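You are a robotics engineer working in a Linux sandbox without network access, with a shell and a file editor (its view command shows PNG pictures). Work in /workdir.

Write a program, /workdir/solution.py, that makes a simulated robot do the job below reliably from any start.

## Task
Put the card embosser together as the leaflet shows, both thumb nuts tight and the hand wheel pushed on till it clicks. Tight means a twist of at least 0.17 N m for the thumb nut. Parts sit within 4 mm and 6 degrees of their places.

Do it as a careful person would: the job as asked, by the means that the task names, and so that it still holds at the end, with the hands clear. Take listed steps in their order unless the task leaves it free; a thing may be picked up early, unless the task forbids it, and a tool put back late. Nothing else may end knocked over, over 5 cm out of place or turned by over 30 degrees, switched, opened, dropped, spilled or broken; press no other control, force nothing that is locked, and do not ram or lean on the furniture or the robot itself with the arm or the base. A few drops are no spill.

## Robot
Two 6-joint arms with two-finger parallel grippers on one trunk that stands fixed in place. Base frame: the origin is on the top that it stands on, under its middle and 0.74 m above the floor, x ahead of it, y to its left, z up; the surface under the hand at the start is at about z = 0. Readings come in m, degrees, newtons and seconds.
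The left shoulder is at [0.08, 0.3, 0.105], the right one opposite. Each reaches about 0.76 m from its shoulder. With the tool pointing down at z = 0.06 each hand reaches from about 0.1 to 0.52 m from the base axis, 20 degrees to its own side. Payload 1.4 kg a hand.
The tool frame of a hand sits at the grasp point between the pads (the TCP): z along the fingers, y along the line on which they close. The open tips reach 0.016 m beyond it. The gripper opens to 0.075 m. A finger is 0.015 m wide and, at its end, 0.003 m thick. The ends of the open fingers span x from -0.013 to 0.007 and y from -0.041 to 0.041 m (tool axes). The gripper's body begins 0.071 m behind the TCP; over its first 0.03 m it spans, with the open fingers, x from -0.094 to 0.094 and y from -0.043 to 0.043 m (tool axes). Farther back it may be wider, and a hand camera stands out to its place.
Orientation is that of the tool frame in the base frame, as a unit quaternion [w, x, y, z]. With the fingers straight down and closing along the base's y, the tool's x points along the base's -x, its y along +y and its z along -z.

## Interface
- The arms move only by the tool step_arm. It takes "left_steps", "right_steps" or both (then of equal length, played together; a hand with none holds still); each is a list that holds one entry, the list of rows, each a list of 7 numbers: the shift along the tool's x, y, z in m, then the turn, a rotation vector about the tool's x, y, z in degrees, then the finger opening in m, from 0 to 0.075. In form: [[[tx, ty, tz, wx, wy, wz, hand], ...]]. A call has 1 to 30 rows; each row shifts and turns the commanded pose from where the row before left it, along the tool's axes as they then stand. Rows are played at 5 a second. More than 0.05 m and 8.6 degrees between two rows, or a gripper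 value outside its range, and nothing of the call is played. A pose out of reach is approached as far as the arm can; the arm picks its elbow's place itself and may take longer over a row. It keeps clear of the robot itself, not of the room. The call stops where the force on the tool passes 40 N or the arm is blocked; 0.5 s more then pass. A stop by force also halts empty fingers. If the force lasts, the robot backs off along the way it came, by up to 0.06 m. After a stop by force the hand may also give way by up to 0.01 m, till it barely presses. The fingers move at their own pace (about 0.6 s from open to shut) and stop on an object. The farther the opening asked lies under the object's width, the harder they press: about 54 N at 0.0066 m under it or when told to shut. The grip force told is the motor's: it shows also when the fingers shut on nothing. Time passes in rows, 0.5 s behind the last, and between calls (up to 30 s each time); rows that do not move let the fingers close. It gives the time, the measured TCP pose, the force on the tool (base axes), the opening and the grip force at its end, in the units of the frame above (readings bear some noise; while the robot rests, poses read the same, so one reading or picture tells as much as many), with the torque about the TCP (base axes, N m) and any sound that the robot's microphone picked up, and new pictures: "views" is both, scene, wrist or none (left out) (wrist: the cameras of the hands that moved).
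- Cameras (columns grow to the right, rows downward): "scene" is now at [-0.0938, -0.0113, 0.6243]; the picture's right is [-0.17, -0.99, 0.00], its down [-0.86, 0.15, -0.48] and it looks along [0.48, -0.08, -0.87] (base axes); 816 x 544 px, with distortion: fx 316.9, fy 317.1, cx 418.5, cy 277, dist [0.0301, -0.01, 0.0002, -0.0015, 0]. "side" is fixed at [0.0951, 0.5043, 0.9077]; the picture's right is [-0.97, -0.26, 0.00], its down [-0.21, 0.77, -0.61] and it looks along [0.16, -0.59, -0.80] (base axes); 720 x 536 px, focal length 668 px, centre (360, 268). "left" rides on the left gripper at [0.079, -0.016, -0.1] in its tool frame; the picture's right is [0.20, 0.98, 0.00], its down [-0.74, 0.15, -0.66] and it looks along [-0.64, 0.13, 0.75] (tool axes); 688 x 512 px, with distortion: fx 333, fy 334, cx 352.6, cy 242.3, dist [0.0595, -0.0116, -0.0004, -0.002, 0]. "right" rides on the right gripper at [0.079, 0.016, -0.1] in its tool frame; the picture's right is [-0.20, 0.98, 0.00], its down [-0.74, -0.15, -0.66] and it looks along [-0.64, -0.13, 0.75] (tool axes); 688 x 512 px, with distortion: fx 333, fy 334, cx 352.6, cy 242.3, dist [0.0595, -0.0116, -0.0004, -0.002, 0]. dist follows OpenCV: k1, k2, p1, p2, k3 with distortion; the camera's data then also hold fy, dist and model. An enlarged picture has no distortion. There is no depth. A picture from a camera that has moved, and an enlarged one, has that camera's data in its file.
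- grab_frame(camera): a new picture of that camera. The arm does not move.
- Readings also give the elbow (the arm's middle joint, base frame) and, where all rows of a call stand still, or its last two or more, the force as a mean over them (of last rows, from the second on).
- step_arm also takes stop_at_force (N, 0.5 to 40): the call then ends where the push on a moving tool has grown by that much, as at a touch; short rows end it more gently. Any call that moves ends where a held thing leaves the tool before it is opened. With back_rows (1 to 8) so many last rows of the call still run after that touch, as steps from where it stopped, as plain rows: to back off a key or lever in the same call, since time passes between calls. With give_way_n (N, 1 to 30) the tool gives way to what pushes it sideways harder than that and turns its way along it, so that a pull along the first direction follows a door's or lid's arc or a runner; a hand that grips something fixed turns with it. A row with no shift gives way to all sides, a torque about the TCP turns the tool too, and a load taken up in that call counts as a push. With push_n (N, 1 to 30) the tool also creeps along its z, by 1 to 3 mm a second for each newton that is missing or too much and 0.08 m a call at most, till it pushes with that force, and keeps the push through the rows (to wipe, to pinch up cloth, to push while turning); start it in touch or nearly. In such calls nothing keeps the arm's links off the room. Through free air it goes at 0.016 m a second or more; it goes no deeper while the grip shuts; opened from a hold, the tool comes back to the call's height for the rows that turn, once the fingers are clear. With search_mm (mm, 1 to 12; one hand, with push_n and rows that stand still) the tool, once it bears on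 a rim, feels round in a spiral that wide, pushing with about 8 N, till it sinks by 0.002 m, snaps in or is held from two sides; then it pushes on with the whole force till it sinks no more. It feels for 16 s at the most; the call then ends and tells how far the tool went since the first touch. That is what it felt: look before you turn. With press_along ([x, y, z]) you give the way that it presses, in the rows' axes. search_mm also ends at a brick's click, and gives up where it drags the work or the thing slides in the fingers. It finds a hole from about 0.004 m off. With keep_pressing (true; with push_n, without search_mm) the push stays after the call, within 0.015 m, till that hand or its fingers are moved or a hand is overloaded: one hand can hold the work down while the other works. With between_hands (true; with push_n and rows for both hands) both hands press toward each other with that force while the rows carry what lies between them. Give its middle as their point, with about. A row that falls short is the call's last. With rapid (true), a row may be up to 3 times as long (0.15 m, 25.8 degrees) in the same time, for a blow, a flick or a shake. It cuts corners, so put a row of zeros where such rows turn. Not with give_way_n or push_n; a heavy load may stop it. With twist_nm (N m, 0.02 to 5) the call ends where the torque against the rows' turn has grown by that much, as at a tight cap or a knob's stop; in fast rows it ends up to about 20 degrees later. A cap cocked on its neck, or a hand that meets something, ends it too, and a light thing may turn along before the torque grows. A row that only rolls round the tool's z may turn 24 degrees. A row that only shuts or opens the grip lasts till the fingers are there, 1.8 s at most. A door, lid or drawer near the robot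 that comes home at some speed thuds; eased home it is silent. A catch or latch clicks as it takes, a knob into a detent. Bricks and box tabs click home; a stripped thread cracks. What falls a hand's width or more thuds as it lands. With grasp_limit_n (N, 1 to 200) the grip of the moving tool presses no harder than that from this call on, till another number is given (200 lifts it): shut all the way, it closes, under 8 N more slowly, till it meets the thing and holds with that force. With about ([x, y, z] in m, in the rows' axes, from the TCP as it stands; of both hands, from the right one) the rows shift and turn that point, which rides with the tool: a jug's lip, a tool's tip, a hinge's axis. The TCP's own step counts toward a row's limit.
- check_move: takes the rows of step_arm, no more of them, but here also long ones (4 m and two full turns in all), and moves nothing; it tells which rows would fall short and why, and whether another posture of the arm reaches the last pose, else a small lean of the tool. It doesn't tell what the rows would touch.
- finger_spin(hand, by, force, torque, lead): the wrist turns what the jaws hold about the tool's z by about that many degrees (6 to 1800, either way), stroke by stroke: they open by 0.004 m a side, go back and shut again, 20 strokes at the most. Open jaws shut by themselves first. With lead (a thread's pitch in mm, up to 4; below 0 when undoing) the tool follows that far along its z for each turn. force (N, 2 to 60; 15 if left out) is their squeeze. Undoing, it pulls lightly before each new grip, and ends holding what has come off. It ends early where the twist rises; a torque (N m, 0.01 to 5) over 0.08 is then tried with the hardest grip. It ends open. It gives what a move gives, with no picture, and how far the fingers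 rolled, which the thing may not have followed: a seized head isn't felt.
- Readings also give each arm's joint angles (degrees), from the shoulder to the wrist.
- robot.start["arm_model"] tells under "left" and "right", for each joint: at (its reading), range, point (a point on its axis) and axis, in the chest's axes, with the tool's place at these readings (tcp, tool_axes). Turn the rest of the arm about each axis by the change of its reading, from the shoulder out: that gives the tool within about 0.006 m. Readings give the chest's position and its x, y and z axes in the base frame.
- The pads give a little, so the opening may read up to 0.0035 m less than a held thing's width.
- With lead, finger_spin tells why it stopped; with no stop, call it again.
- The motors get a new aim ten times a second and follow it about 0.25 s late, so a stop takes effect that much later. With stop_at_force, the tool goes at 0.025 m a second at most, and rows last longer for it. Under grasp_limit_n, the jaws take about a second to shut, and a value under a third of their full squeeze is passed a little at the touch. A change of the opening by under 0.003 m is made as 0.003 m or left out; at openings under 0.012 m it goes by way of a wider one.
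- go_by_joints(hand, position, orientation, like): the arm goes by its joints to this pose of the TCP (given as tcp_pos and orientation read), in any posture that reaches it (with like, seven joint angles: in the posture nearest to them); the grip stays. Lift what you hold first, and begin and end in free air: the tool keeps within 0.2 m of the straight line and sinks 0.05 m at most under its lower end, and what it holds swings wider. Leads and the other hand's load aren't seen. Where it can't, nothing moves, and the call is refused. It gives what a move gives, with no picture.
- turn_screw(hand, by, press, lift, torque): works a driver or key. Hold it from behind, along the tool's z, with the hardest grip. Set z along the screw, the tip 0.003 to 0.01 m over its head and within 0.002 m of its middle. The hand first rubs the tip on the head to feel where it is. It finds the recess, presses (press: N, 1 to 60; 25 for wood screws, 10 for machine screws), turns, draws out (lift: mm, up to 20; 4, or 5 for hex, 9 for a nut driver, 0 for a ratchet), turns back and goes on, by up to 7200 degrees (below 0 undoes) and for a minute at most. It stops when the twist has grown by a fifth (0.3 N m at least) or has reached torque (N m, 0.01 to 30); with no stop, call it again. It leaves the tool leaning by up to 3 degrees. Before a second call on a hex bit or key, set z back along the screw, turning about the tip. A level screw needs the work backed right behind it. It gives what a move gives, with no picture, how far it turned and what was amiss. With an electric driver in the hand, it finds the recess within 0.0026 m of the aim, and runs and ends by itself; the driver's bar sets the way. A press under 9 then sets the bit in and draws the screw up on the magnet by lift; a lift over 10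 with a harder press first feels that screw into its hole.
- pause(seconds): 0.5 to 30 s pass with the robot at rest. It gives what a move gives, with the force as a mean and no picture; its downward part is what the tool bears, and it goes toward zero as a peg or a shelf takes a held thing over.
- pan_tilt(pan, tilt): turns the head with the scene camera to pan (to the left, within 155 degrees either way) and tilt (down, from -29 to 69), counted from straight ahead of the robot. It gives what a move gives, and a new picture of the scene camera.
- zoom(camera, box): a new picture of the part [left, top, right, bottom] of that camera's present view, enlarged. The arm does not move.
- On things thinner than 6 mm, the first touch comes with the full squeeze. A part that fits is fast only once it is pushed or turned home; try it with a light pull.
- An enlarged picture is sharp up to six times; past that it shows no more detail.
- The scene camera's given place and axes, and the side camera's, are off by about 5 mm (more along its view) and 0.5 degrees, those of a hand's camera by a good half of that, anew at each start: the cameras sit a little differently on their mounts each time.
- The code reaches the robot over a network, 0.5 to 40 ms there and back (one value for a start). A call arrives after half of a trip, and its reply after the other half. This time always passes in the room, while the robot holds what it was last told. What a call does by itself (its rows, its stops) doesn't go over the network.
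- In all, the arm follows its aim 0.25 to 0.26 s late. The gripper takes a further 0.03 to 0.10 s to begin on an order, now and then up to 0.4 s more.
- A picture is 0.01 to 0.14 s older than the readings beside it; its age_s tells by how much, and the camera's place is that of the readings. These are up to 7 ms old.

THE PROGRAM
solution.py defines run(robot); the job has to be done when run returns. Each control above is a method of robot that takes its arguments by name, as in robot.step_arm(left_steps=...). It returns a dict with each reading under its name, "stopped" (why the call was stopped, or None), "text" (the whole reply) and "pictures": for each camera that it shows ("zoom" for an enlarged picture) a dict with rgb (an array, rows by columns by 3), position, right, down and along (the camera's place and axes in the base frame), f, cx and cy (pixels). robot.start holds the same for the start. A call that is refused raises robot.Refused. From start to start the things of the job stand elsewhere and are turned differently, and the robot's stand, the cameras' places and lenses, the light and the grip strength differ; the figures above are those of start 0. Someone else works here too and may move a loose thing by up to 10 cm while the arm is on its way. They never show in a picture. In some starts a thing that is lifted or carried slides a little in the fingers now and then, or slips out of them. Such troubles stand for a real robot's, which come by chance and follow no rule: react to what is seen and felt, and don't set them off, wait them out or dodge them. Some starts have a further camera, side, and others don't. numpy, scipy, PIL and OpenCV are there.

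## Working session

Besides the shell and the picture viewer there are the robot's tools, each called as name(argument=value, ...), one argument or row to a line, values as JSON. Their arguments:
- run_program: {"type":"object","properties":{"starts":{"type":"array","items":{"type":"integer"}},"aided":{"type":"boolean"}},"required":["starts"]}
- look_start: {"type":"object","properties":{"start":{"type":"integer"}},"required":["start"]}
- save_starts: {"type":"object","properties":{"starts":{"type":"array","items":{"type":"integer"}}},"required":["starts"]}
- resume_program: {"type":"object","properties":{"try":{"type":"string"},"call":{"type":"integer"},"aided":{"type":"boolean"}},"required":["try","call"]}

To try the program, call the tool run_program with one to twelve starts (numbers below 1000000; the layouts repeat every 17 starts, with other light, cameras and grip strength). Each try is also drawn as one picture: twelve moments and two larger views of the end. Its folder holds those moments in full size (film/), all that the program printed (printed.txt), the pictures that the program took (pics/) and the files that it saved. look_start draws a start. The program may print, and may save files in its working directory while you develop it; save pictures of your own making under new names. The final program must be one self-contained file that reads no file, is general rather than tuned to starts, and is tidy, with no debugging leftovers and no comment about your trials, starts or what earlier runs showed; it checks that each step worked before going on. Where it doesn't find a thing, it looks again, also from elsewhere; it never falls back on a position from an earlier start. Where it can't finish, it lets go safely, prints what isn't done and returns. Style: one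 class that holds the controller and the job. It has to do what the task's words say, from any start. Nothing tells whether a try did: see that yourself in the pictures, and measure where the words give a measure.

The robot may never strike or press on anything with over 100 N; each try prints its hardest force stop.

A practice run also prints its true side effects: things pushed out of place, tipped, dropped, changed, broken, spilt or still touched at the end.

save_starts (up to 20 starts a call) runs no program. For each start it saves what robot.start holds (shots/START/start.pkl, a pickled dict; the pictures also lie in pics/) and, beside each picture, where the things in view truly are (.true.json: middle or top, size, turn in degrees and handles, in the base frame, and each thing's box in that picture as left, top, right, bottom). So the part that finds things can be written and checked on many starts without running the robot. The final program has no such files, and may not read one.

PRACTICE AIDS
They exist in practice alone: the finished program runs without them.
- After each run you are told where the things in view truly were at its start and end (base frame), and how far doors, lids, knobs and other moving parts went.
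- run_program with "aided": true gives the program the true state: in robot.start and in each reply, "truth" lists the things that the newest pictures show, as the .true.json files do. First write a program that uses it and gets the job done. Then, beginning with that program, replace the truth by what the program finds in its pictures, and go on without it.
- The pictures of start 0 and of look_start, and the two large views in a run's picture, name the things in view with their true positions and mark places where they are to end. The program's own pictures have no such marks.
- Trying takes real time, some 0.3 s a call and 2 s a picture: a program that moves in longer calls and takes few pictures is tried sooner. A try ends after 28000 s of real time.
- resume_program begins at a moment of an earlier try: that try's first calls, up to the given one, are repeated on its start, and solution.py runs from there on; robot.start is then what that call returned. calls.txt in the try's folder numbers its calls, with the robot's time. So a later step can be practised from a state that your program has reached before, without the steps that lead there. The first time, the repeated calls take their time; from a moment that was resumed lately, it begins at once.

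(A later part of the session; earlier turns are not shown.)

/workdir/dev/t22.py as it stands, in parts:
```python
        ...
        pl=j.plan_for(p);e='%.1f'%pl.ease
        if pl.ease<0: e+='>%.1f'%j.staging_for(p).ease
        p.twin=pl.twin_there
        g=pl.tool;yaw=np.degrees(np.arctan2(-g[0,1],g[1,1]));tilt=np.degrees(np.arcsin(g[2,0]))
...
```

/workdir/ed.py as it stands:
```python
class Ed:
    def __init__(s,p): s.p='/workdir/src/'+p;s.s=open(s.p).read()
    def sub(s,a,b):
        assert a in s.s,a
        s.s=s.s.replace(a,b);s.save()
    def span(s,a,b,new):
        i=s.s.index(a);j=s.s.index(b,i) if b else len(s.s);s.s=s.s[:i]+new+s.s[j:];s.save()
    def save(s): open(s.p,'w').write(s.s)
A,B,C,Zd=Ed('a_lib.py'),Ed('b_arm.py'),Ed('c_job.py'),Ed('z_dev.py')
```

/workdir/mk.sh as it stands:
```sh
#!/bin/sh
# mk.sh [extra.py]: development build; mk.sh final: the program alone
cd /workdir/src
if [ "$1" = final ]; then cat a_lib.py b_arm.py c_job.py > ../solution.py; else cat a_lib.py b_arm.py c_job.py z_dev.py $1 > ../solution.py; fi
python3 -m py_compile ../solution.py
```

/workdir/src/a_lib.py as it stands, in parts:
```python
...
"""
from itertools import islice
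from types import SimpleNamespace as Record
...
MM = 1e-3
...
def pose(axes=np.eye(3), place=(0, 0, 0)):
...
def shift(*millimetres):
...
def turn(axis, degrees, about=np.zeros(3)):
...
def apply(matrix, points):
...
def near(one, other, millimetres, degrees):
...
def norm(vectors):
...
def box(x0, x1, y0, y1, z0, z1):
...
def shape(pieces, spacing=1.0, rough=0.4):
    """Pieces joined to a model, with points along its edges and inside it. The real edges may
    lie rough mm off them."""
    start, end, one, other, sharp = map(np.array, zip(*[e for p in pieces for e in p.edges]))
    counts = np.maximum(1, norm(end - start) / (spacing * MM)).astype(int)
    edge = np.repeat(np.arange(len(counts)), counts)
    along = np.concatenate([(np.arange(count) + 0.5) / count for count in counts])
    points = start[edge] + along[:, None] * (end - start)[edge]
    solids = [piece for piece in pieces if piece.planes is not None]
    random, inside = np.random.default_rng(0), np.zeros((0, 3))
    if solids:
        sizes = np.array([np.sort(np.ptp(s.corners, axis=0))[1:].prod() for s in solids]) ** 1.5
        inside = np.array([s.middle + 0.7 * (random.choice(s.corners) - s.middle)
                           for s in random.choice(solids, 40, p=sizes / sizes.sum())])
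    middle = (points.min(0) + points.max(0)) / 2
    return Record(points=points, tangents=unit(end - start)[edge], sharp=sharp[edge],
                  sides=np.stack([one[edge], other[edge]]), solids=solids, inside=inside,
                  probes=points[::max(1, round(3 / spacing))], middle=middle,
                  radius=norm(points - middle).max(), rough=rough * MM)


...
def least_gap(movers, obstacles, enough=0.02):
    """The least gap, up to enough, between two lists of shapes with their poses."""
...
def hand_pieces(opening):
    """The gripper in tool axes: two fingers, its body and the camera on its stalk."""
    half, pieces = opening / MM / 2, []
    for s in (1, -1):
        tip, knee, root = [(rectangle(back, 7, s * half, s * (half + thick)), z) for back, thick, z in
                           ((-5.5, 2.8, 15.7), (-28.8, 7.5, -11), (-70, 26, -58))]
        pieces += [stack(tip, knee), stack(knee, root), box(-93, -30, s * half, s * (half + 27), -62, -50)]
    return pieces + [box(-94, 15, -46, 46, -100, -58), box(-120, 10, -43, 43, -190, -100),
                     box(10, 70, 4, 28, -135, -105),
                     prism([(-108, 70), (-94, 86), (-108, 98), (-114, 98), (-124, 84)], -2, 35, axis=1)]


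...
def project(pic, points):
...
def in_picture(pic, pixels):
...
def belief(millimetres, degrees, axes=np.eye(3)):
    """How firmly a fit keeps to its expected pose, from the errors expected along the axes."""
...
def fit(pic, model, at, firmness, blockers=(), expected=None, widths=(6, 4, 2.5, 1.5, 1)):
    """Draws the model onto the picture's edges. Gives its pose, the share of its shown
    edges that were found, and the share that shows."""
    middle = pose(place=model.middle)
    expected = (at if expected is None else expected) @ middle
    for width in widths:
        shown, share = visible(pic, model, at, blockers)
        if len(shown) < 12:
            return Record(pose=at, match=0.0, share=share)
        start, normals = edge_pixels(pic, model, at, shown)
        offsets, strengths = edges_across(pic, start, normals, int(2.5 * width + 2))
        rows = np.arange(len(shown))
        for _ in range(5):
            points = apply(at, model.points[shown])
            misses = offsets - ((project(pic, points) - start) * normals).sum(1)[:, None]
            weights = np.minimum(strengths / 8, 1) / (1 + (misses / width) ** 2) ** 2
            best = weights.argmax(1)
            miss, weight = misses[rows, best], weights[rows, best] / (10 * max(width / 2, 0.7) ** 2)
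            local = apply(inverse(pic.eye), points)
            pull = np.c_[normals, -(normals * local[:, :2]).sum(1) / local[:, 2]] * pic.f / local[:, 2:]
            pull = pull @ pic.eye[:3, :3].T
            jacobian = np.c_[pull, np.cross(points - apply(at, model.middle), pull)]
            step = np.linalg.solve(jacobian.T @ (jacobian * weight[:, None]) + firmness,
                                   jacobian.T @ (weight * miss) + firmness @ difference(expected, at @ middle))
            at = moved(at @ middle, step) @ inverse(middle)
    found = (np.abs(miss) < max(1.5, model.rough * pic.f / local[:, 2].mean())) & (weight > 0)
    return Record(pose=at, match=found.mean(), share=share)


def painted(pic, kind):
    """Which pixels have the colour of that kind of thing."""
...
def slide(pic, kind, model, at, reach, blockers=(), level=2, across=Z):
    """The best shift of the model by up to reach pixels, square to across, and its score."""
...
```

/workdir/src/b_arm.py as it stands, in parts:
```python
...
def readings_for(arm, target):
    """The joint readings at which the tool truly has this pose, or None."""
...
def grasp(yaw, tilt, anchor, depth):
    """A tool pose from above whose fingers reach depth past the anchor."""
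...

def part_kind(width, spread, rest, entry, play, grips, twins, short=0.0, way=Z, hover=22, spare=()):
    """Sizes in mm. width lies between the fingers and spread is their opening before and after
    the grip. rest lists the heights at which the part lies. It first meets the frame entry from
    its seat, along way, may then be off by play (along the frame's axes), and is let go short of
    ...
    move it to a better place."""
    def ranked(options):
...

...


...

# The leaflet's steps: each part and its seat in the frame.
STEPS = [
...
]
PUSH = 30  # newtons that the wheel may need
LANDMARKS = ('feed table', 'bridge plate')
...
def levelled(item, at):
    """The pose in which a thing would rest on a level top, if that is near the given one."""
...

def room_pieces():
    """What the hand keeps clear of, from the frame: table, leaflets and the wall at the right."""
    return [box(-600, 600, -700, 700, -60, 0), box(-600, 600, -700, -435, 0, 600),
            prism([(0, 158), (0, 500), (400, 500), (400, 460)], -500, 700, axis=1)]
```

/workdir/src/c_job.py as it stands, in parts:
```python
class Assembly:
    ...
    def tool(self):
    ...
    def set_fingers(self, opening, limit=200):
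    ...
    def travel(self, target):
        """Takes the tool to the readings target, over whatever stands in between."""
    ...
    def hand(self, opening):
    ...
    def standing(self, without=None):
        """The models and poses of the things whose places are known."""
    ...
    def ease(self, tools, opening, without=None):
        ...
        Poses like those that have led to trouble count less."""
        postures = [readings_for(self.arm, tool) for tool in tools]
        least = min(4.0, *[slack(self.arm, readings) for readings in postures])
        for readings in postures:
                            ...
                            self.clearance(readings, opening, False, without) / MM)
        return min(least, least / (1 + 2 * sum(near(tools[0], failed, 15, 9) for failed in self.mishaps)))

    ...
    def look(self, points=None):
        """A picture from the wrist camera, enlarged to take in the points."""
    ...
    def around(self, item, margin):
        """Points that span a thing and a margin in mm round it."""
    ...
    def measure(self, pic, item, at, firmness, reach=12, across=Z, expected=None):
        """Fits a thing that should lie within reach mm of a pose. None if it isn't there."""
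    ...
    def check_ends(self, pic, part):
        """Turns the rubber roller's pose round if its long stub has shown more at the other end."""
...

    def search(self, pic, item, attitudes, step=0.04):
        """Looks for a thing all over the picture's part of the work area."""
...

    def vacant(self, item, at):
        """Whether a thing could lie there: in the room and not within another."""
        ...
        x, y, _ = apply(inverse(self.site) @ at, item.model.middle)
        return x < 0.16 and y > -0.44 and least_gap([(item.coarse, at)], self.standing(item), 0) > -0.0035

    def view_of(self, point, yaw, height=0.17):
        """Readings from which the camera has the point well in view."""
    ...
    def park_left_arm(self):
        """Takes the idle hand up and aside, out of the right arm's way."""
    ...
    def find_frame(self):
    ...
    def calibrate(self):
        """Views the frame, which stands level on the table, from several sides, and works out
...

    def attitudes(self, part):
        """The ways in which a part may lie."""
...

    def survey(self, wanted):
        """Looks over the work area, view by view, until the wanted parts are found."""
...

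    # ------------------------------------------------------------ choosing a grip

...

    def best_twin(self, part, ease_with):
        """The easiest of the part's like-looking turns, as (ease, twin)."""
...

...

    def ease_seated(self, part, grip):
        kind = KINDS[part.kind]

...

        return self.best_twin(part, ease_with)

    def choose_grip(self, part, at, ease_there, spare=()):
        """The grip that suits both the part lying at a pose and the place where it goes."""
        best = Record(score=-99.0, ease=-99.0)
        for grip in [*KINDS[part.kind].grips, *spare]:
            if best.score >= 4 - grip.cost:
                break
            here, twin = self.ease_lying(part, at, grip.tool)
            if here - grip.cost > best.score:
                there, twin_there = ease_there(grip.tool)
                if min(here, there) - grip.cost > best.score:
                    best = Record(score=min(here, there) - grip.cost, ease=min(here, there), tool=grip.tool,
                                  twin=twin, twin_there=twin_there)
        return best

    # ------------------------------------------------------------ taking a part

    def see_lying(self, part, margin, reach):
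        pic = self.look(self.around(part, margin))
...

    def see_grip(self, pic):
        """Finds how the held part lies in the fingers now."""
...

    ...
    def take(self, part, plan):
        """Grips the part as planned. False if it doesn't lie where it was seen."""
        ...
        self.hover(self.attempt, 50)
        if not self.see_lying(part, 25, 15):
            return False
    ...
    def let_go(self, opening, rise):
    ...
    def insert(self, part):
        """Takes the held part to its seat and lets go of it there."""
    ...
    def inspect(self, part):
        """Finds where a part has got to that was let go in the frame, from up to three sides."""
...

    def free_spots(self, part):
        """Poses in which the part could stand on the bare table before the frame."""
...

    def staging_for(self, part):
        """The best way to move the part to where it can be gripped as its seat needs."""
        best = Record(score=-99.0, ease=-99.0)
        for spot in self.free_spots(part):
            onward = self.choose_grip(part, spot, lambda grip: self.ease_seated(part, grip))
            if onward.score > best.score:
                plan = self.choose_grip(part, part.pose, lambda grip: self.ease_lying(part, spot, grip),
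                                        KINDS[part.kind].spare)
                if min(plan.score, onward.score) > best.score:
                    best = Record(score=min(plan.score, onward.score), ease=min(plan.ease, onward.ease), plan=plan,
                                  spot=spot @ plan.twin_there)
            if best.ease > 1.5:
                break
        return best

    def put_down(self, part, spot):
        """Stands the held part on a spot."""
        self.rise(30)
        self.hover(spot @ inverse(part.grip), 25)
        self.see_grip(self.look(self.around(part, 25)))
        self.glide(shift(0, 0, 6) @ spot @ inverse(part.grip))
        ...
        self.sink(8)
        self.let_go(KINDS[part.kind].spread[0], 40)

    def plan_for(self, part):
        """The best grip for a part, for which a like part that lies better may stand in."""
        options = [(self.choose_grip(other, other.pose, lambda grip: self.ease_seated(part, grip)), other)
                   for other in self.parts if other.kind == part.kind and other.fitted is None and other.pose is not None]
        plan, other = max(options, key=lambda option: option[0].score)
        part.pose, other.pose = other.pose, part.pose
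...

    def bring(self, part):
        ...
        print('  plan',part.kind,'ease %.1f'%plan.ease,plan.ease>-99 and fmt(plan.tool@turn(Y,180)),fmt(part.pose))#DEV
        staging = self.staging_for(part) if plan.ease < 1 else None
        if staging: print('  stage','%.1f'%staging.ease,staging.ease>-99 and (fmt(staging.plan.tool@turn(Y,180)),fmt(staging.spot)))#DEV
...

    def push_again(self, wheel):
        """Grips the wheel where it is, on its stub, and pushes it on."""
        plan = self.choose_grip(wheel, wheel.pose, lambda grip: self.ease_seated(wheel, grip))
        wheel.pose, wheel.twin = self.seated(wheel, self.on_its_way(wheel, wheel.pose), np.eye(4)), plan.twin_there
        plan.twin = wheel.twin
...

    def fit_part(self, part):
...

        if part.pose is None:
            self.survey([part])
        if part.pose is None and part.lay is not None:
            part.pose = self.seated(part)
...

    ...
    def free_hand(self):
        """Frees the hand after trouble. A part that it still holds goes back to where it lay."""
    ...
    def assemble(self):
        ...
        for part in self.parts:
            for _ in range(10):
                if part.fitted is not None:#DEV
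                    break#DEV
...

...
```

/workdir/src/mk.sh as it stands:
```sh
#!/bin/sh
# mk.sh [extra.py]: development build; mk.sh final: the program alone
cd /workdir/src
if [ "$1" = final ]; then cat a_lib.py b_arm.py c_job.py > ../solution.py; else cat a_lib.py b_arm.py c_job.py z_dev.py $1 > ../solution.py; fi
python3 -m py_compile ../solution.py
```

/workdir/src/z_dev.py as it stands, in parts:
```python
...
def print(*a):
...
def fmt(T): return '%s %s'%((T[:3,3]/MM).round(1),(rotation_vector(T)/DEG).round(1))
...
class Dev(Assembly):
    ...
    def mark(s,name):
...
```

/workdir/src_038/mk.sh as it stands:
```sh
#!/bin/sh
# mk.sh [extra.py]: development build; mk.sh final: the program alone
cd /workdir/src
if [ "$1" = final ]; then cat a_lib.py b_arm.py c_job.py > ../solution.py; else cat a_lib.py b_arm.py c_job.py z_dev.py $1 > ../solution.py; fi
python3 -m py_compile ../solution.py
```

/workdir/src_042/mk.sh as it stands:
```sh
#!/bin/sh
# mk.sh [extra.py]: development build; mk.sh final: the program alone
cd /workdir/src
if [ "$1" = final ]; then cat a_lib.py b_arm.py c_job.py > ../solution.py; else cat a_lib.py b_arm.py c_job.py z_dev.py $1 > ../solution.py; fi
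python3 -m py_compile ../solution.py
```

View /workdir/v/a.png

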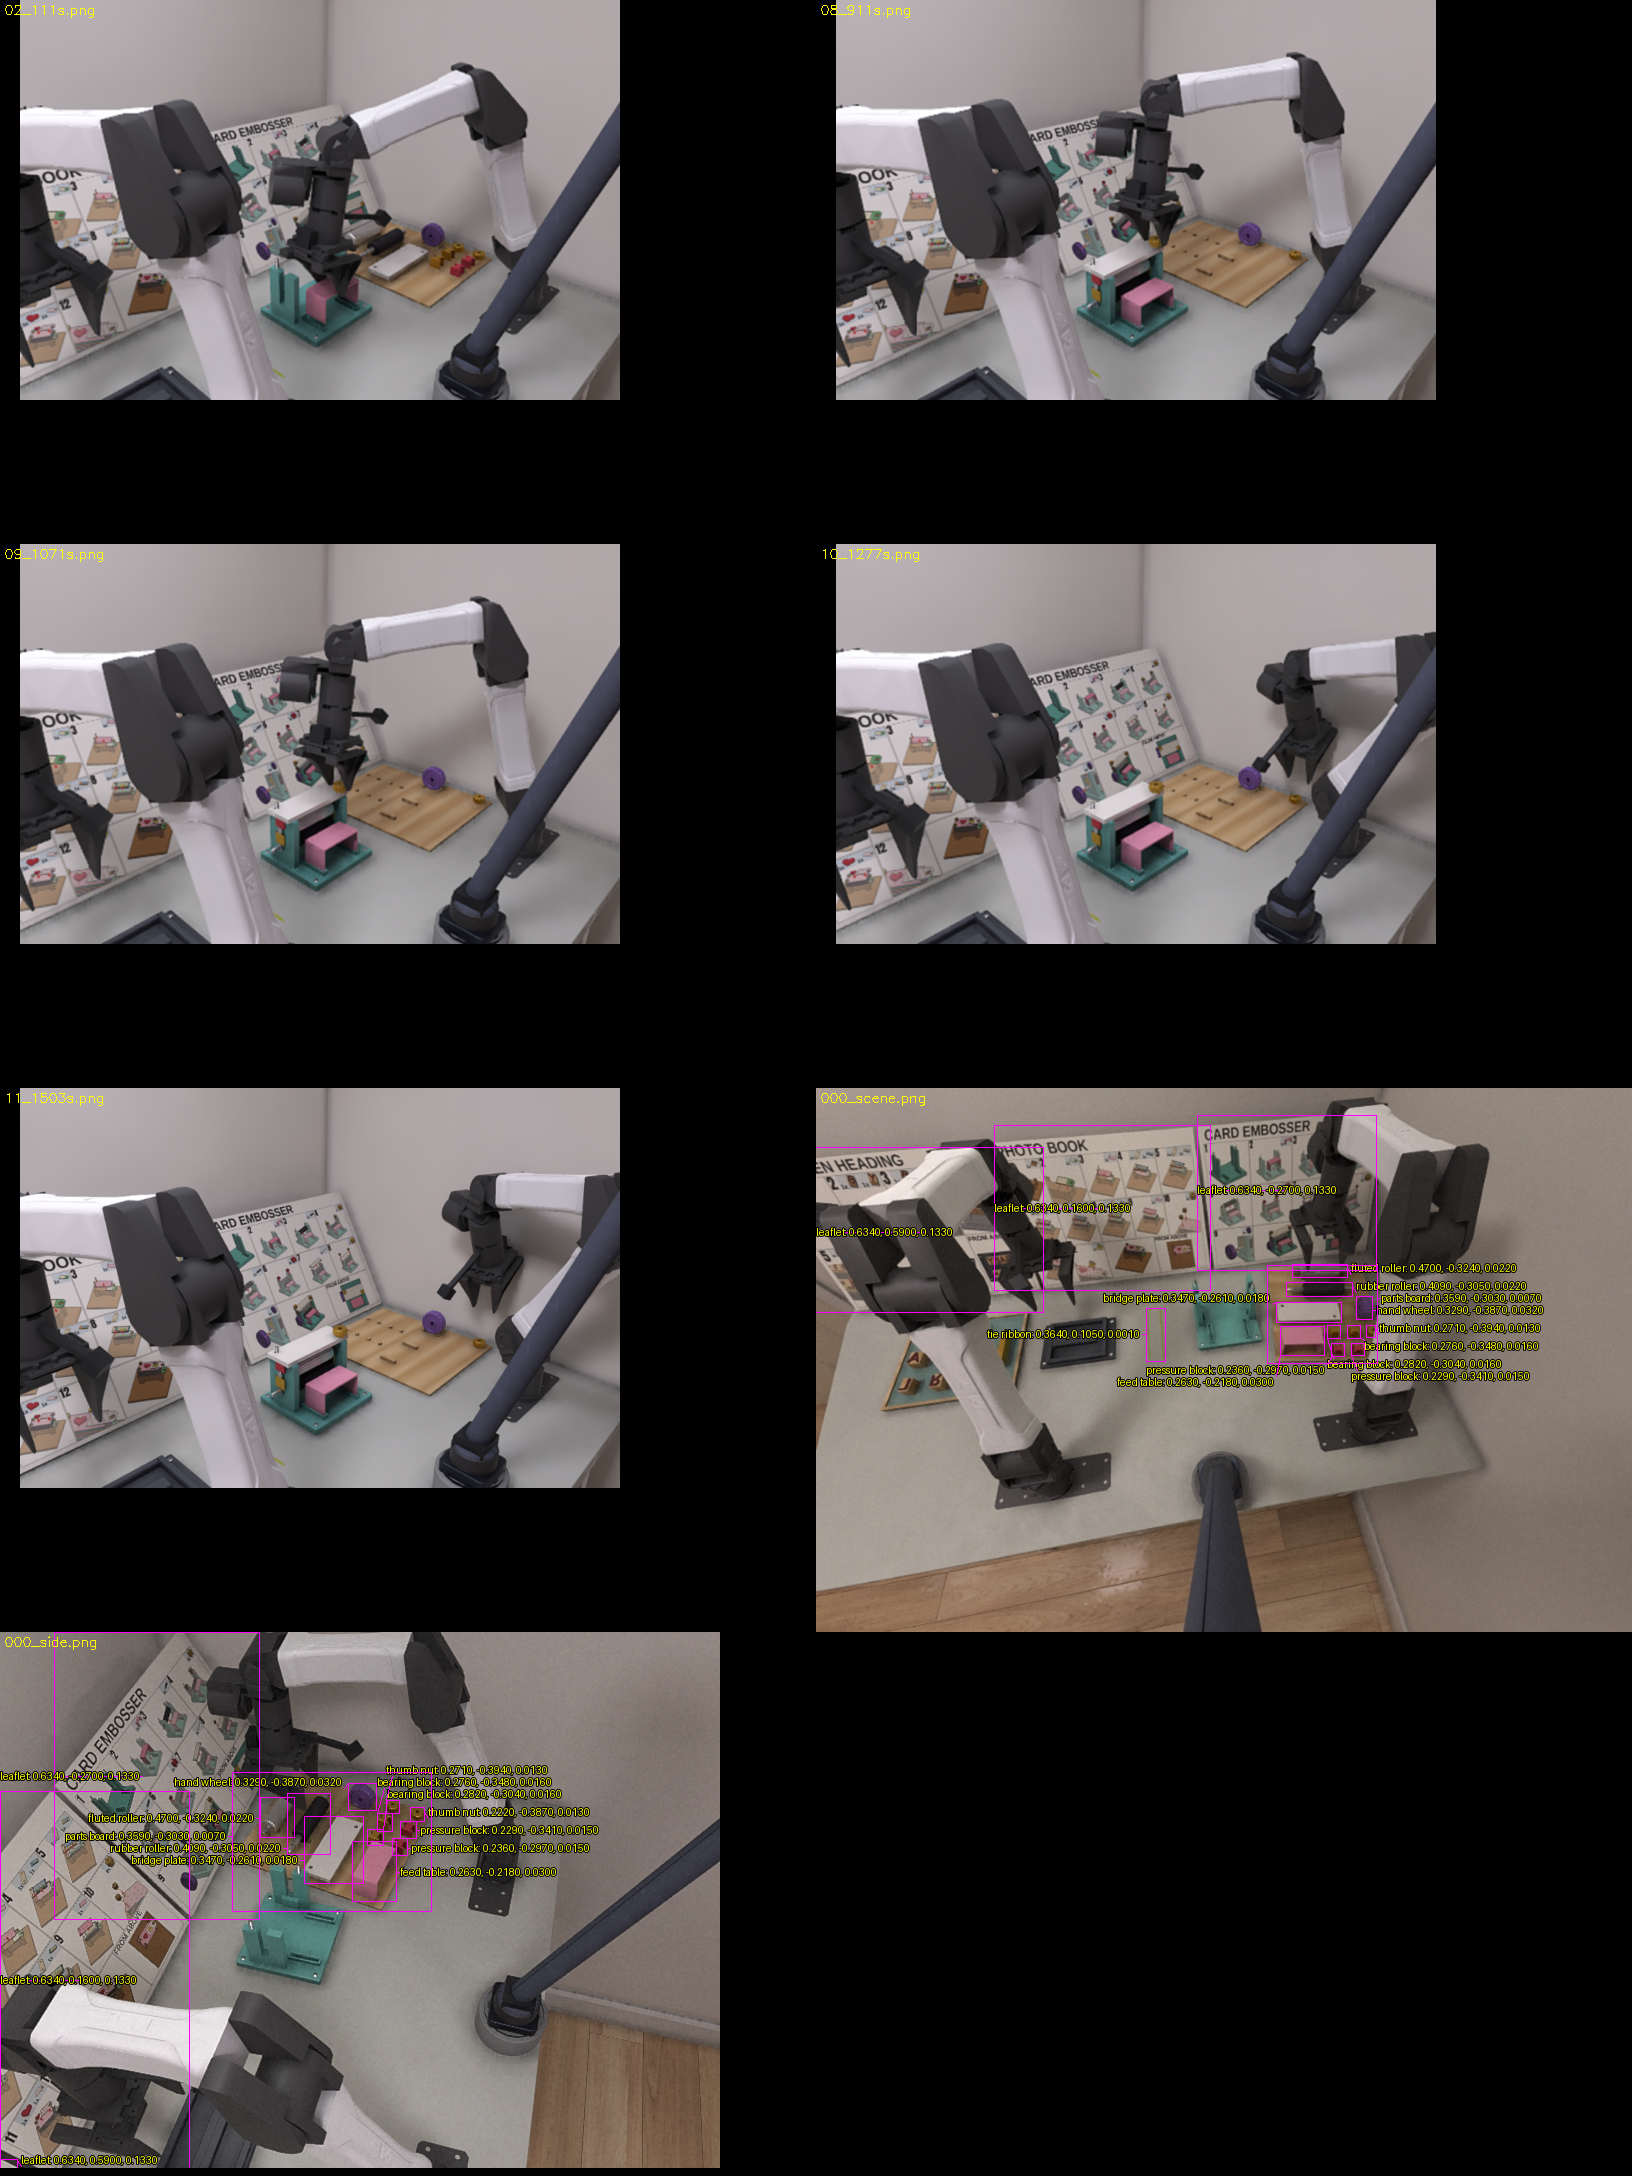

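```bash
cd /workdir && awk '/== call 81/{f=1} f' runs/044_start50/log.txt | head -12 | cut -c1-170; sed -n 81,100p runs/044_start50/calls.txt | tr '\n' ';'; python3 mont.py v/a.png 3 0.75 runs/044_start50/o088.jpg runs/044_start50/o090.jpg runs/044_start50/o093.jpg runs/044_start50/o095.jpg runs/044_start50/o100.jpg runs/044_start50/o127.jpg
```

```text
== call 81 t 189 real 244 bearing block
  moored [ 0.05 -0.03  0.08  0.02  0.06  0.01]
   search 88 bearing block 0.6s match 0.95 colour 1.00 share 1.00 [ 280.7 -387.5    3.4] [-0.   0.4  0.3]
  plan bearing block ease 3.6 [-1.9  0.  26.5] [  0. -10.   0.] [ 280.7 -387.5    3.4] [-0.   0.   0.3]
  grasp miss [-0.1 -2.5 -5.1] [0.4 0.3 0.5]
  grasp miss [-0.5 -0.1  0.2] [ 0.2 -0.2 -0. ]
  gripped 0.0186 45.0
  line up 103 height 3.0 off [-0.88 -0.44  0.18] joints [ 0.17  0.33  0.23 -0.06  0.02  0.05] grip [ 3.2 -0.2 27.2] [   0.8 -169.9   -0.6]
  line up 105 height 2.5 off [-0.5  -0.34  0.07] joints [-0.06  0.33  0.03  0.08  0.02  0.05] grip [ 3.2 -0.2 27.1] [   0.7 -170.1   -0.5]
  line up 107 height 5.7 off [-0.06 -0.11  0.11] joints [-0.1  -0.11  0.07 -0.08  0.03  0.01] grip [ 3.1 -0.2 27.1] [   0.9 -170.2   -0.6]
  seen in 7.0
  down 3.0 [0.1, -0.4, 0.0]
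81 188.6 s step_arm;82 189.3 s go_by_joints;83 190.1 s step_arm;84 191.1 s step_arm;85 192.8 s step_arm;86 194.0 s step_arm;87 197.6 s step_arm;88 197.6 s zoom;89 203.0 s step_arm;90 203.0 s zoom;91 204.4 s step_arm;92 205.7 s step_arm;93 205.8 s zoom;94 212.4 s step_arm;95 212.5 s zoom;96 213.7 s step_arm;97 215.3 s step_arm;98 219.1 s step_arm;99 225.7 s step_arm;100 225.7 s zoom;
```

View /workdir/v/a.png

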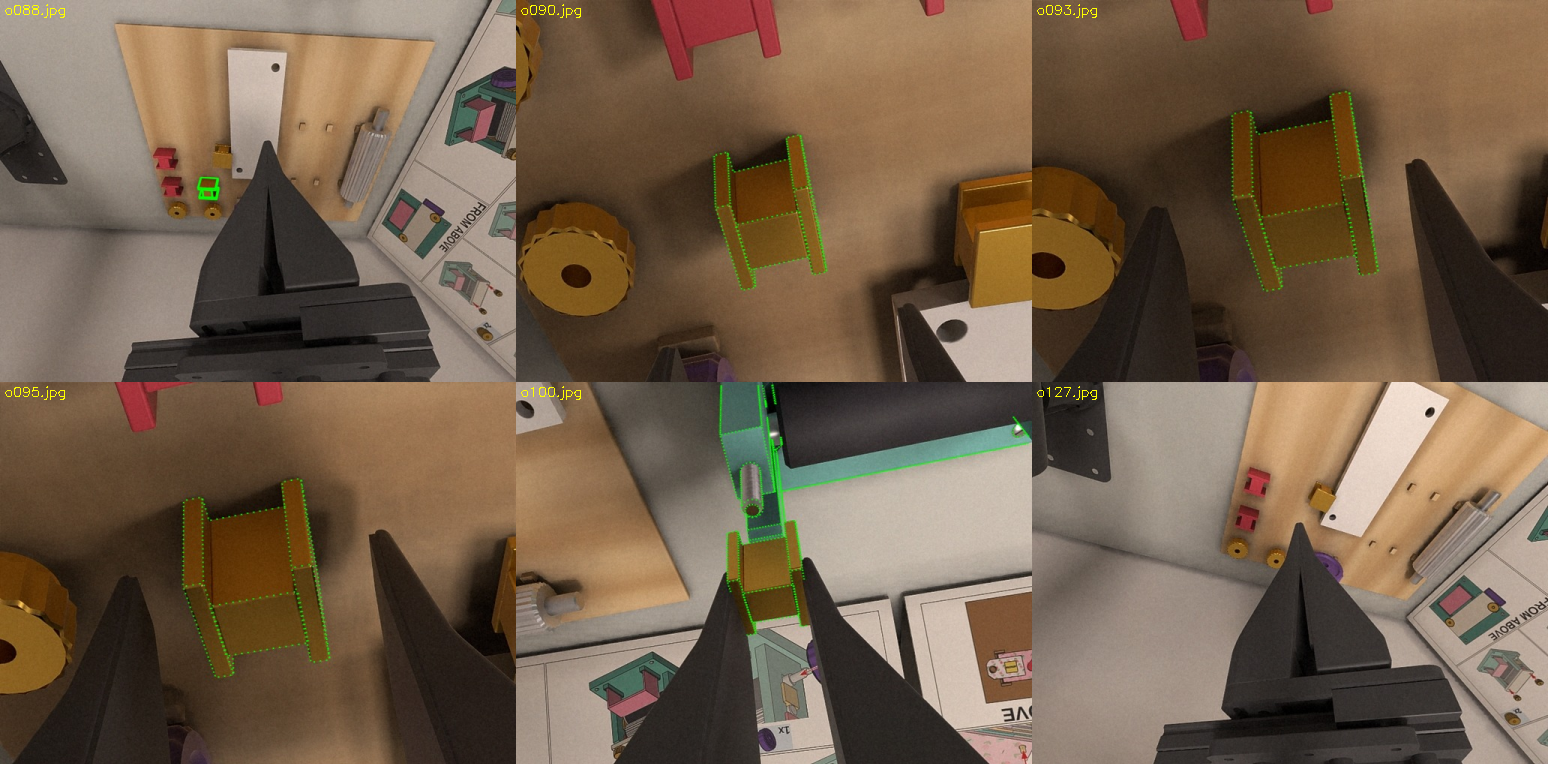

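```bash
cd /workdir && cp -r src src_044 && cat > /tmp/e.py <<'E'
from ed import *
A.sub('''    middle = (points.min(0) + points.max(0)) / 2
''','''    middle = (points.min(0) + points.max(0)) / 2
    probes = np.vstack([points[::max(1, round(3 / spacing))]] + [piece.middle for piece in solids])
''')
A.sub('''                  probes=points[::max(1, round(3 / spacing))], middle=middle,
                  radius=norm(points - middle).max(), rough=rough * MM)''','''                  probes=probes, middle=middle, radius=norm(points - middle).max(), rough=rough * MM)''')
A.sub('''    """Draws the model onto the picture's edges. Gives its pose, the share of its shown
    edges that were found, and the share that shows."""''','''    """Draws the model onto the picture's edges. Gives its pose, the share of its edges that
    shows, the share of those that match, and by how many the matching points outweigh the rest."""''')
A.sub("return Record(pose=at, match=0.0, share=share)","return Record(pose=at, share=share, match=0.0, evidence=0)")
A.sub("return Record(pose=at, match=found.mean(), share=share)","return Record(pose=at, share=share, match=found.mean(), evidence=found.sum() - 1.5 * (~found).sum())")
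A.sub("box(-94, 15, -46, 46, -100, -58)","box(-94, 15, -44, 44, -100, -58)")

B.span("def part_kind(","# The leaflet's steps",'''def part_kind(width, spread, entry, play, grips, twins, short=0.0, way=Z, hover=22, spare=(), tumbles=(), steady=0):
    """Sizes in mm. width lies between the fingers and spread is their opening before and after
    the grip. The part first meets the frame entry from its seat, along way, may then be off by
    play (along the frame's axes), and is let go short of the seat. twins are the turns that leave
    it looking the same. The spare grips serve only to move it to a better place or to right it.
    tumbles are the other ways in which it can lie, and it rights itself from steady degrees."""
    def ranked(options):
        return [Record(tool=tool, cost=cost) for tool, cost in sorted(options, key=lambda grip: grip[1])]

    return Record(width=width * MM, spread=np.array(spread) * MM, entry=entry, way=way, short=short, hover=hover,
                  play=np.array(play) * MM, twins=twins, grips=ranked(grips), spare=ranked(spare),
                  lies=[np.eye(4), *tumbles], steady=steady)


def across(height, depth, places, yaws=(90,)):
    return [(grasp(yaw, tilt, (0, y, height), depth), abs(tilt - 10) / 12 + abs(y - places[0]) / 10)
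            for yaw in yaws for tilt in range(-10, 31, 5) for y in places]


def upright(height, depth):
    return [(grasp(0, tilt, (0, 0, height), depth), abs(tilt - 10) / 12) for tilt in range(-25, 31, 5)]


def all_round(anchor, depth, closings):
    """Grips from every side that close along the y axis of one of the given turns."""
    return [(shift(anchor) @ closing @ grasp(0, tilt, (0, 0, 0), depth), 3 + abs((tilt + 45) % 90 - 45) / 90)
            for closing in closings for tilt in range(0, 360, 5)]


def block_kind(height, entry, depth):
    middle = np.array([0, 0, height / 2])
    return part_kind(19.4, (38, 30), entry, (1, 0.3, 9), upright(height - depth, depth),
                     HALF_TURNS + [turn(axis, 180, middle * MM) for axis in (X, Y)], 3,
                     spare=all_round(middle, 1.5, [np.eye(4), turn(Z, 90), turn(X, 90)]),
                     tumbles=[turn(Y, 90), turn(X, 90)], steady=22)


HALF_TURNS = [turn(Z, 0), turn(Z, 180)]
ROLLS = [turn(Y, angle) for angle in (0, 10, -10)]
KINDS = {
    'feed table': part_kind(46, (66, 56), 8, (1, 1, 9), across(46.5, 9, (0, -10)), HALF_TURNS,
                            spare=all_round((0, 41.5, 24), 5, [turn(axis, a) for axis in (X, Z) for a in (90, -90)]),
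                            tumbles=[turn(X, 90), turn(Y, 90), turn(X, 180)], steady=12),
    'rubber roller': part_kind(32, (50, 42), 62, (1.5, 1.5, 9), across(0, 8, (0, -8, -16, 8), (90, -90)), ROLLS),
    'bearing block': block_kind(20, 50, 4.5),
    'fluted roller': part_kind(32, (50, 44), 30, (1.5, 1.5, 9), across(0, 8, (0, -8)),
                               [roll @ half for roll in ROLLS for half in HALF_TURNS]),
    'pressure block': block_kind(18, 18, 4),
    'bridge plate': part_kind(52, (72, 66), 19, (0.6, 0.6, 9), across(4, 6, (-18, -10)), HALF_TURNS),
    'thumb nut': part_kind(24, (42, 36), 11.5, (0.5, 0.5, 9), upright(9.5, 4),
                           [turn(Z, angle) for angle in sorted(range(-180, 180, 15), key=abs)], 3,
                           spare=all_round((0, 0, 7.5), 1, [np.eye(4)]), tumbles=[turn(Y, 90), turn(Y, 180)], steady=9),
    'hand wheel': part_kind(51, (70, 64), 18, (1.2, 9, 1.6),
                            [(grasp(90, tilt, (0, y, 0), 8), abs(tilt + 10) / 8 + y / 5)
                             for tilt in range(-37, 3, 3) for y in (0, 3)]
                            + [(grasp(-90, tilt, (0, 0, 0), 8), 2) for tilt in range(0, 25, 8)],
                            [turn(Y, angle) for angle in (0, 10, -10, 20, -20, 30, -30, -40, -46, -52, -58,
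                                                          *range(60, 300, 30))],
                            way=Y, hover=14, spare=all_round((0, 0, 0), 3, [turn(Z, 90), turn(Z, -90)]),
                            tumbles=[turn(X, 90), turn(X, -90)], steady=8),
}

''')
B.sub('''def room_pieces():''','''def resting(item, attitude):
    """The attitude, shifted so that the thing stands on the origin with its middle above it."""
    lowest = apply(attitude, item.coarse.probes)[:, 2].min()
    return pose(place=-np.r_[apply(attitude, item.model.middle)[:2], lowest]) @ attitude


def attitudes_of(part, any_way):
    """The ways in which a part may lie: as it was laid out, or else also tumbled or propped up."""
    small, attitudes = part.model.radius < 0.04, []
    leans = [np.eye(4)] + [turn(axis, 25) for axis in (X, Y) if small and any_way]
    for lie in KINDS[part.kind].lies if any_way else [np.eye(4)]:
        for attitude in [resting(part, lean @ lie) for lean in leans]:
            span = 180 if any_way and (small or len(KINDS[part.kind].lies) > 1) or part.kind == 'rubber roller' else 90
            yaws = [0] if abs(attitude[2, :3] @ part.spin) > 0.99 else range(-span, span, 15 if small else 6)
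            attitudes += [shift(0, 0, height) @ turn(Z, yaw) @ attitude for yaw in yaws
                          for height in ((13, 2) if part.kind == 'bridge plate' else (4,))]
    return attitudes


def room_pieces():''')
B.sub("box(-600, 600, -700, -435, 0, 600)","box(-600, 600, -700, -429, 0, 600)")
B.sub("PUSH = 30 ","SPOTS = [(-145, -35), (-135, -55), (-160, -10), (-145, 20)]  # bare table before the frame\nPUSH = 30 ")

C.sub('''        postures = [readings_for(self.arm, tool) for tool in tools]
''','''        if apply(tools[0], self.hand(opening).probes)[:, 2].min() < -0.004:
            return -99.0
        postures = [readings_for(self.arm, tool) for tool in tools]
''')
C.sub("return min(least, least / (1 + 2 * sum(near(tools[0], failed, 15, 9) for failed in self.mishaps)))",
      "return least - 1.2 * sum(near(tools[0], failed, 15, 9) for failed in self.mishaps)")
C.span("    def search(self","    def vacant(",'''    def search(self, pic, item, attitudes, step=0.04, spots=None):
        """Looks for a thing round some spots, or all over the picture's part of the work area."""
        blockers = self.blockers(item)
        colour = cv2.integral(painted(pic, item.kind))
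        guesses = []
        for x, y in spots or product(np.arange(0.12, 0.56, step), np.arange(-0.48, 0.2, step)):
            spot = apply(pose(place=(x, y, 0)) @ attitudes[0], item.model.middle)
            pixel, scale = project(pic, spot), pic.f / norm(spot - pic.eye[:3, 3])
            (left, top), (right, bottom) = np.clip(
                [pixel - step * scale, pixel + step * scale], 0, pic.size).astype(int)
            area = colour[bottom, right] - colour[top, right] - colour[bottom, left] + colour[top, left]
            if in_picture(pic, pixel) and area > (0.01 * scale) ** 2:
                reach, level = 16 * np.ceil(0.65 * step * scale / 16), 4 if spots or item.model.radius > 0.04 else 2
                guesses += [slide(pic, item.kind, item.coarse, pose(place=(x, y, 0)) @ attitude, reach,
                                  blockers[:1], level) for attitude in attitudes]
        guesses.sort(key=lambda guess: -guess.score * min(guess.share + 0.3, 1))
        likely = (guess for guess in guesses if guess.share > 0.4 and self.vacant(item, guess.pose))
        firmness = belief(10, 10) if spots else belief((10, 10, 4), (2, 2, 8))
        fits = [self.measure(pic, item, guess.pose, firmness, 4) for guess in islice(likely, 16 if spots else 8)]
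        fits = [found for found in fits if found and min(found.match, found.colour) > 0.7 and found.share > 0.45
                and self.vacant(item, found.pose)]
        return max(fits, key=lambda found: found.evidence, default=None)

''')
C.sub("return x < 0.16 and y > -0.44 and","return x < 0.16 and y > -0.435 and")
A.sub("from itertools import islice","from itertools import islice, product")
C.span("    def attitudes(self","    # ------------------------------------------------------------ choosing",'''    def survey(self, wanted, any_way=False):
        """Looks over the work area, view by view, until the wanted parts are found."""
        self.set_fingers(0.0)
        for x, y, yaw in ((-30, -180, -75), (-50, -290, -75), (60, -230, -20), (-110, -250, -60),
                          (-20, -230, 60), (-90, -60, -50), (0, 80, 50), (70, -60, 20)):
            target = self.view_of(apply(self.site, np.array([x, y, 15]) * MM), yaw)
            if target is None:
                continue
            self.travel(target)
            pic = self.look()
            for part in sorted(self.parts, key=lambda part: -part.model.radius):
                if part.pose is None:
                    found = self.search(pic, part, attitudes_of(part, any_way))
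                    part.pose, part.votes = found and levelled(part, found.pose), 0.0
                    self.check_ends(pic, part)
                    if found and any_way:
                        self.see_lying(part, 20, 8, doubt=True)
            if all(part.pose is not None for part in wanted):
                return

''')
C.span("    def best_twin(self","    def ease_seated(",'''    @staticmethod
    def easiest(options, ease_with):
        """The easiest of some options, of which the first are preferred, as (ease, option)."""
        best = (-99.0, None)
        for index, option in enumerate(options):
            cost = min(0.1 * index, 1.2)
            if best[0] < 3.5 - cost:
                best = max(best, (ease_with(option) - cost, option), key=lambda pair: pair[0])
        return best

    def ease_at(self, part, tool):
        return self.ease([shift(0, 0, up) @ tool for up in (0, 14, 30)], KINDS[part.kind].spread[0], part)

    def ease_set_down(self, part, spot, lie, grip):
        """How easily the part is stood on a spot, in a way of lying or near enough to fall into it."""
        steady, others = KINDS[part.kind].steady, self.standing(part) + [(self.columns, np.eye(4))]
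        attitudes = [resting(part, lie @ turn(grip[:3, 1], short)) for short in sorted({0, steady, -steady}, key=abs)]

        def ease_with(at):
            ease = self.ease_at(part, at @ grip)
            return ease if ease > -8 and least_gap([(part.coarse, at)], others) > 0.012 else -99.0

        return self.easiest([spot @ turn(Z, yaw) @ attitude for attitude in attitudes
                             for yaw in sorted(range(-180, 180, 30), key=abs)], ease_with)

''')
C.sub("return self.best_twin(part, ease_with)","return self.easiest(kind.twins, ease_with)")
C.span("    def choose_grip(self","    # ------------------------------------------------------------ taking",'''    def choose_grip(self, part, at, ease_there, spare=()):
        """The grip that suits both the part lying at a pose and the place where it goes."""
        kind, best = KINDS[part.kind], Record(score=-99.0, ease=-99.0)
        for grip in [*kind.grips, *spare]:
            if best.score >= 3.5 - grip.cost:
                break
            ease, twin = self.easiest(kind.twins, lambda twin: self.ease_at(part, at @ twin @ grip.tool))
            if ease > -8 and ease - grip.cost > best.score:
                onward, there = ease_there(grip.tool)
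                if min(ease, onward) - grip.cost > best.score:
                    best = Record(score=min(ease, onward) - grip.cost, ease=min(ease, onward), tool=grip.tool,
                                  twin=twin, there=there)
        return best

''')
C.span("    def see_lying(self","    def see_grip(",'''    def see_lying(self, part, margin, reach, doubt=False):
        """Measures a part where it should lie. In doubt, all other ways of lying are tried too."""
        pic = self.look(self.around(part, margin))
        found = self.measure(pic, part, levelled(part, part.pose), belief((8, 8, 3), (1, 1, 8)), reach)
        if doubt or not found or found.match < 0.75:
            other = self.search(pic, part, attitudes_of(part, True), 0.025, [apply(part.pose, part.model.middle)[:2]])
            if other and (not found or other.evidence > 1.25 * found.evidence):
                found, other.pose = other, levelled(part, other.pose)
        part.pose = found and found.pose
        self.check_ends(pic, part)
        return found

''')
C.sub("if not self.see_lying(part, 25, 15):","if not self.see_lying(part, 25, 15, doubt=part.lay is not None):")
C.span("    def free_spots(self","    def put_down(",'''    def staging_for(self, part):
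        """The best way to stand the part on the bare table: upright, to be gripped anew as its
        seat needs, or else as near to upright as one move gets it."""
        kind, best = KINDS[part.kind], Record(ease=-99.0)
        now = np.argmax([max(lie[2] @ (part.pose @ twin)[2] for twin in kind.twins) for lie in kind.lies])
        for lie, (x, y) in product(kind.lies[:now + 1], SPOTS):
            if best.ease > (0 if (x, y) == SPOTS[0] else 1.5):
                break
            spot = self.site @ shift(x, y, 0)
            plan = self.choose_grip(part, part.pose, lambda grip: self.ease_set_down(part, spot, lie, grip), kind.spare)
            if plan.ease > best.ease and now == 0:
                plan.ease = min(plan.ease, self.seating_for(part, part, plan.there).ease)
            best = max(best, plan, key=lambda option: option.ease)
        return best

    def seating_for(self, part, lying, at):
        """The best grip that takes a thing, lying at a pose, to the part's seat."""
        return self.choose_grip(lying, at, lambda grip: self.ease_seated(part, grip))

''')
C.sub('''        self.let_go(KINDS[part.kind].spread[0], 40)
''','''        self.let_go(KINDS[part.kind].spread[0], 40)
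        self.see_lying(part, 25, 15, doubt=True)
''')
C.sub('''        options = [(self.choose_grip(other, other.pose, lambda grip: self.ease_seated(part, grip)), other)
                   for other in self.parts if other.kind == part.kind and other.fitted is None and other.pose is not None]
''','''        options = [(self.seating_for(part, other, other.pose), other) for other in self.parts
                   if other.kind == part.kind and other.fitted is None and other.pose is not None]
''')
C.span("        staging = self.staging_for(part) if plan","    def push_again(",'''        staging = self.staging_for(part) if plan.ease < 1 else plan
        if staging is not plan: print('  stage','%.1f'%staging.ease,staging.ease>-99 and (fmt(part.pose@staging.twin@staging.tool@turn(Y,180)),fmt(staging.there),fmt(staging.there@staging.tool@turn(Y,180))))#DEV
        if staging.ease > max(plan.ease + 1, -1.5):
            if self.take(part, staging):
                self.put_down(part, staging.there)
        elif plan.ease < -1.5:
            part.pose = None
            raise RuntimeError(f'the {part.kind} is out of reach')
        elif self.take(part, plan):
            part.twin = plan.there
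            self.insert(part)
            self.inspect(part)

''')
C.sub("plan = self.choose_grip(wheel, wheel.pose, lambda grip: self.ease_seated(wheel, grip))","plan = self.seating_for(wheel, wheel, wheel.pose)")
C.sub("np.eye(4)), plan.twin_there","np.eye(4)), plan.there")
C.sub("            self.survey([part])\n","            self.survey([part], any_way=True)\n")
C.sub("for _ in range(10):\n                if part.fitted","for _ in range(14):\n                if part.fitted")
E
python3 /tmp/e.py && ./mk.sh && cd dev && sed -i 's/pl.twin_there/pl.there/; s/if pl.ease<0:/if pl.ease<1:/' t22.py && nproc && (for g in "0 1 2" "3 4 5" "6 7 13" "14 11 8"; do python3 t22.py $g & done; wait); ls ../shots
```

```text
2
3 U fee 4.0 rub 3.1 bea 3.6 bea 3.1 flu 4.0 pre 2.6 pre -12.0>2.2 bri 4.0 thu 4.0 (-0,10) thu 3.2 (-0,15) han 3.3 (90,-10) 6s
0 U fee 4.0 rub 3.1 bea 3.6 bea 3.1 flu 4.0 pre 1.4 pre -6.9>2.2 bri 4.0 thu 4.0 (-0,10) thu 3.1 (-0,15) han 3.3 (90,-10) 7s
1 U fee 4.0 rub 3.1 bea 3.6 bea 3.1 flu 4.0 pre -0.2>2.6 pre -7.0>2.2 bri 4.0 thu 4.0 (-0,10) thu 3.2 (-0,15) han 3.3 (90,-10) 7s
6 U fee 4.0 rub 3.1 bea 3.6 bea 3.1 flu 4.0 pre 1.0 pre -5.2>2.2 bri 4.0 thu 3.3 (-0,10) thu 3.3 (-0,25) han 2.2 (90,-10) 15s
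7 U fee 4.0 rub 3.9 bea 3.6 bear ? flu 4.0 pre 2.6 pre -5.8>2.2 bri 4.0 thu 4.0 (-0,10) thu 3.7 (-0,20) han 3.3 (90,-10) 7s
13 S fee 4.0 rub 3.6 bea 3.6 bea -3.1>1.9 flu 4.0 pre 2.6 pre -2.7>1.8 bri 4.0 thu 3.6 (-0,10) thu 2.8 (-0,15) han 2.3 (90,-10) 13s
4 U fee 4.0 rub 3.2 bea 3.6 bea 3.1 flu 4.0 pre 2.6 pre -1.9>2.2 bri 4.0 thu 3.1 (-0,-10) thu -0.2>1.9 (-0,30) han 3.3 (90,-10) 30s
14 S fee 3.8 rub 3.5 bea 3.9 bea -0.5>1.9 flu 4.0 pre -7.0>2.6 pre -0.5>2.2 bri 4.0 thu 3.0 (-0,-15) thu -0.4>1.8 (-0,-15) han -6.5>2.3 (90,-16) 58s
5 S fee 3.6 rub 3.6 bea 0.5>3.6 bea -4.2>1.9 flu 4.0 pre -9.9>2.6 pre -0.5>2.2 bri 4.0 thu 3.3 (-0,-10) thu 2.9 (-0,30) han -2.9>2.3 (90,-13) 28s
11 U fee 4.0 rub 3.9 bea 3.6 bea -1.0>3.1 flu 4.0 pre -5.7>2.6 pre -13.2>2.2 bri 4.0 thu 4.0 (-0,10) thu 3.1 (-0,15) han 3.3 (90,-10) 5s
2 S fee 3.9 rub 3.7 bea 0.9>3.4 bea -0.5>2.4 flu 4.0 pre -6.9>2.0 pre -0.5>2.2 bri 4.0 thu 3.3 (-0,-15) thu -1.2>1.6 (-0,-15) han -4.3>2.3 (90,-13) 52s
8 U fee 4.0 rub 3.2 bea 3.6 bea 3.1 flu 4.0 pre 2.9 pre -11.6>2.2 bri 4.0 thu 4.0 (-0,10) thu 3.3 (-0,25) han 3.3 (90,-10) 4s
0
1
10
11
12
13
14
15
16
2
3
4
5
6
7
8
9
```

```bash
cd /workdir && cat > dev/x60.py <<'E'
def where(): return int(os.getcwd().split('start')[-1].split('/')[0].split('_')[0])
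def tumble(job,part,lie):
    for x,y in SPOTS:
        spot=job.site@shift(x,y,0)
        plan=job.choose_grip(part,part.pose,lambda g:job.ease_set_down(part,spot,lie,g),KINDS[part.kind].spare)
        print('  tumble plan %.1f'%plan.ease)
        if plan.ease>0: break
    else: return False
    for _ in range(3):
        if job.take(part,plan):
            job.put_down(part,plan.there);print('  tumbled',part.pose is not None and fmt(part.pose),'wanted',fmt(plan.there));return True
        plan=job.choose_grip(part,part.pose,lambda g:job.ease_set_down(part,spot,lie,g),KINDS[part.kind].spare)
def right(job,part):
    for go in range(6):
        job.mark('right '+part.kind)
        try:
            if part.pose is None: job.survey([part],True)
            if part.pose is None: print('NOT FOUND');continue
            plan=job.seating_for(part,part,part.pose);print('  direct %.1f'%plan.ease,fmt(part.pose),'up',part.pose[2,:3])
            if plan.ease>=1: return True
            st=job.staging_for(part);print('  stage %.1f'%st.ease,st.ease>-99 and (fmt(part.pose@st.twin@st.tool@turn(Y,180)),fmt(st.there),fmt(st.there@st.tool@turn(Y,180))))
            if st.ease<-1.5: return False
            if job.take(part,st): job.put_down(part,st.there)
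        except (RuntimeError,LookupError) as e:
            print('Trying again',e);job.free_hand()
def main(job):
    job.park_left_arm();job.find_frame();job.calibrate();job.survey(job.parts)
    i,lies={0:(2,[2,1]),1:(8,[1,2]),3:(10,[1,2]),4:(0,[1,2]),14:(9,[]),2:(9,[])}[where()%17]
    part=job.parts[i]
    if not lies:
        part=min(job.parts[8:10],key=lambda p:p.pose[0,3]);print('RESULT',right(job,part))
    for k in lies:
        job.mark('tumble')
        if k==2 and i in(8,0): tumble(job,part,KINDS[part.kind].lies[1])
        if not tumble(job,part,KINDS[part.kind].lies[k]): print('no tumble');continue
        part.pose=None
        print('RESULT',right(job,part))
E
./mk.sh /workdir/dev/x60.py
```

```text
(no output)
```

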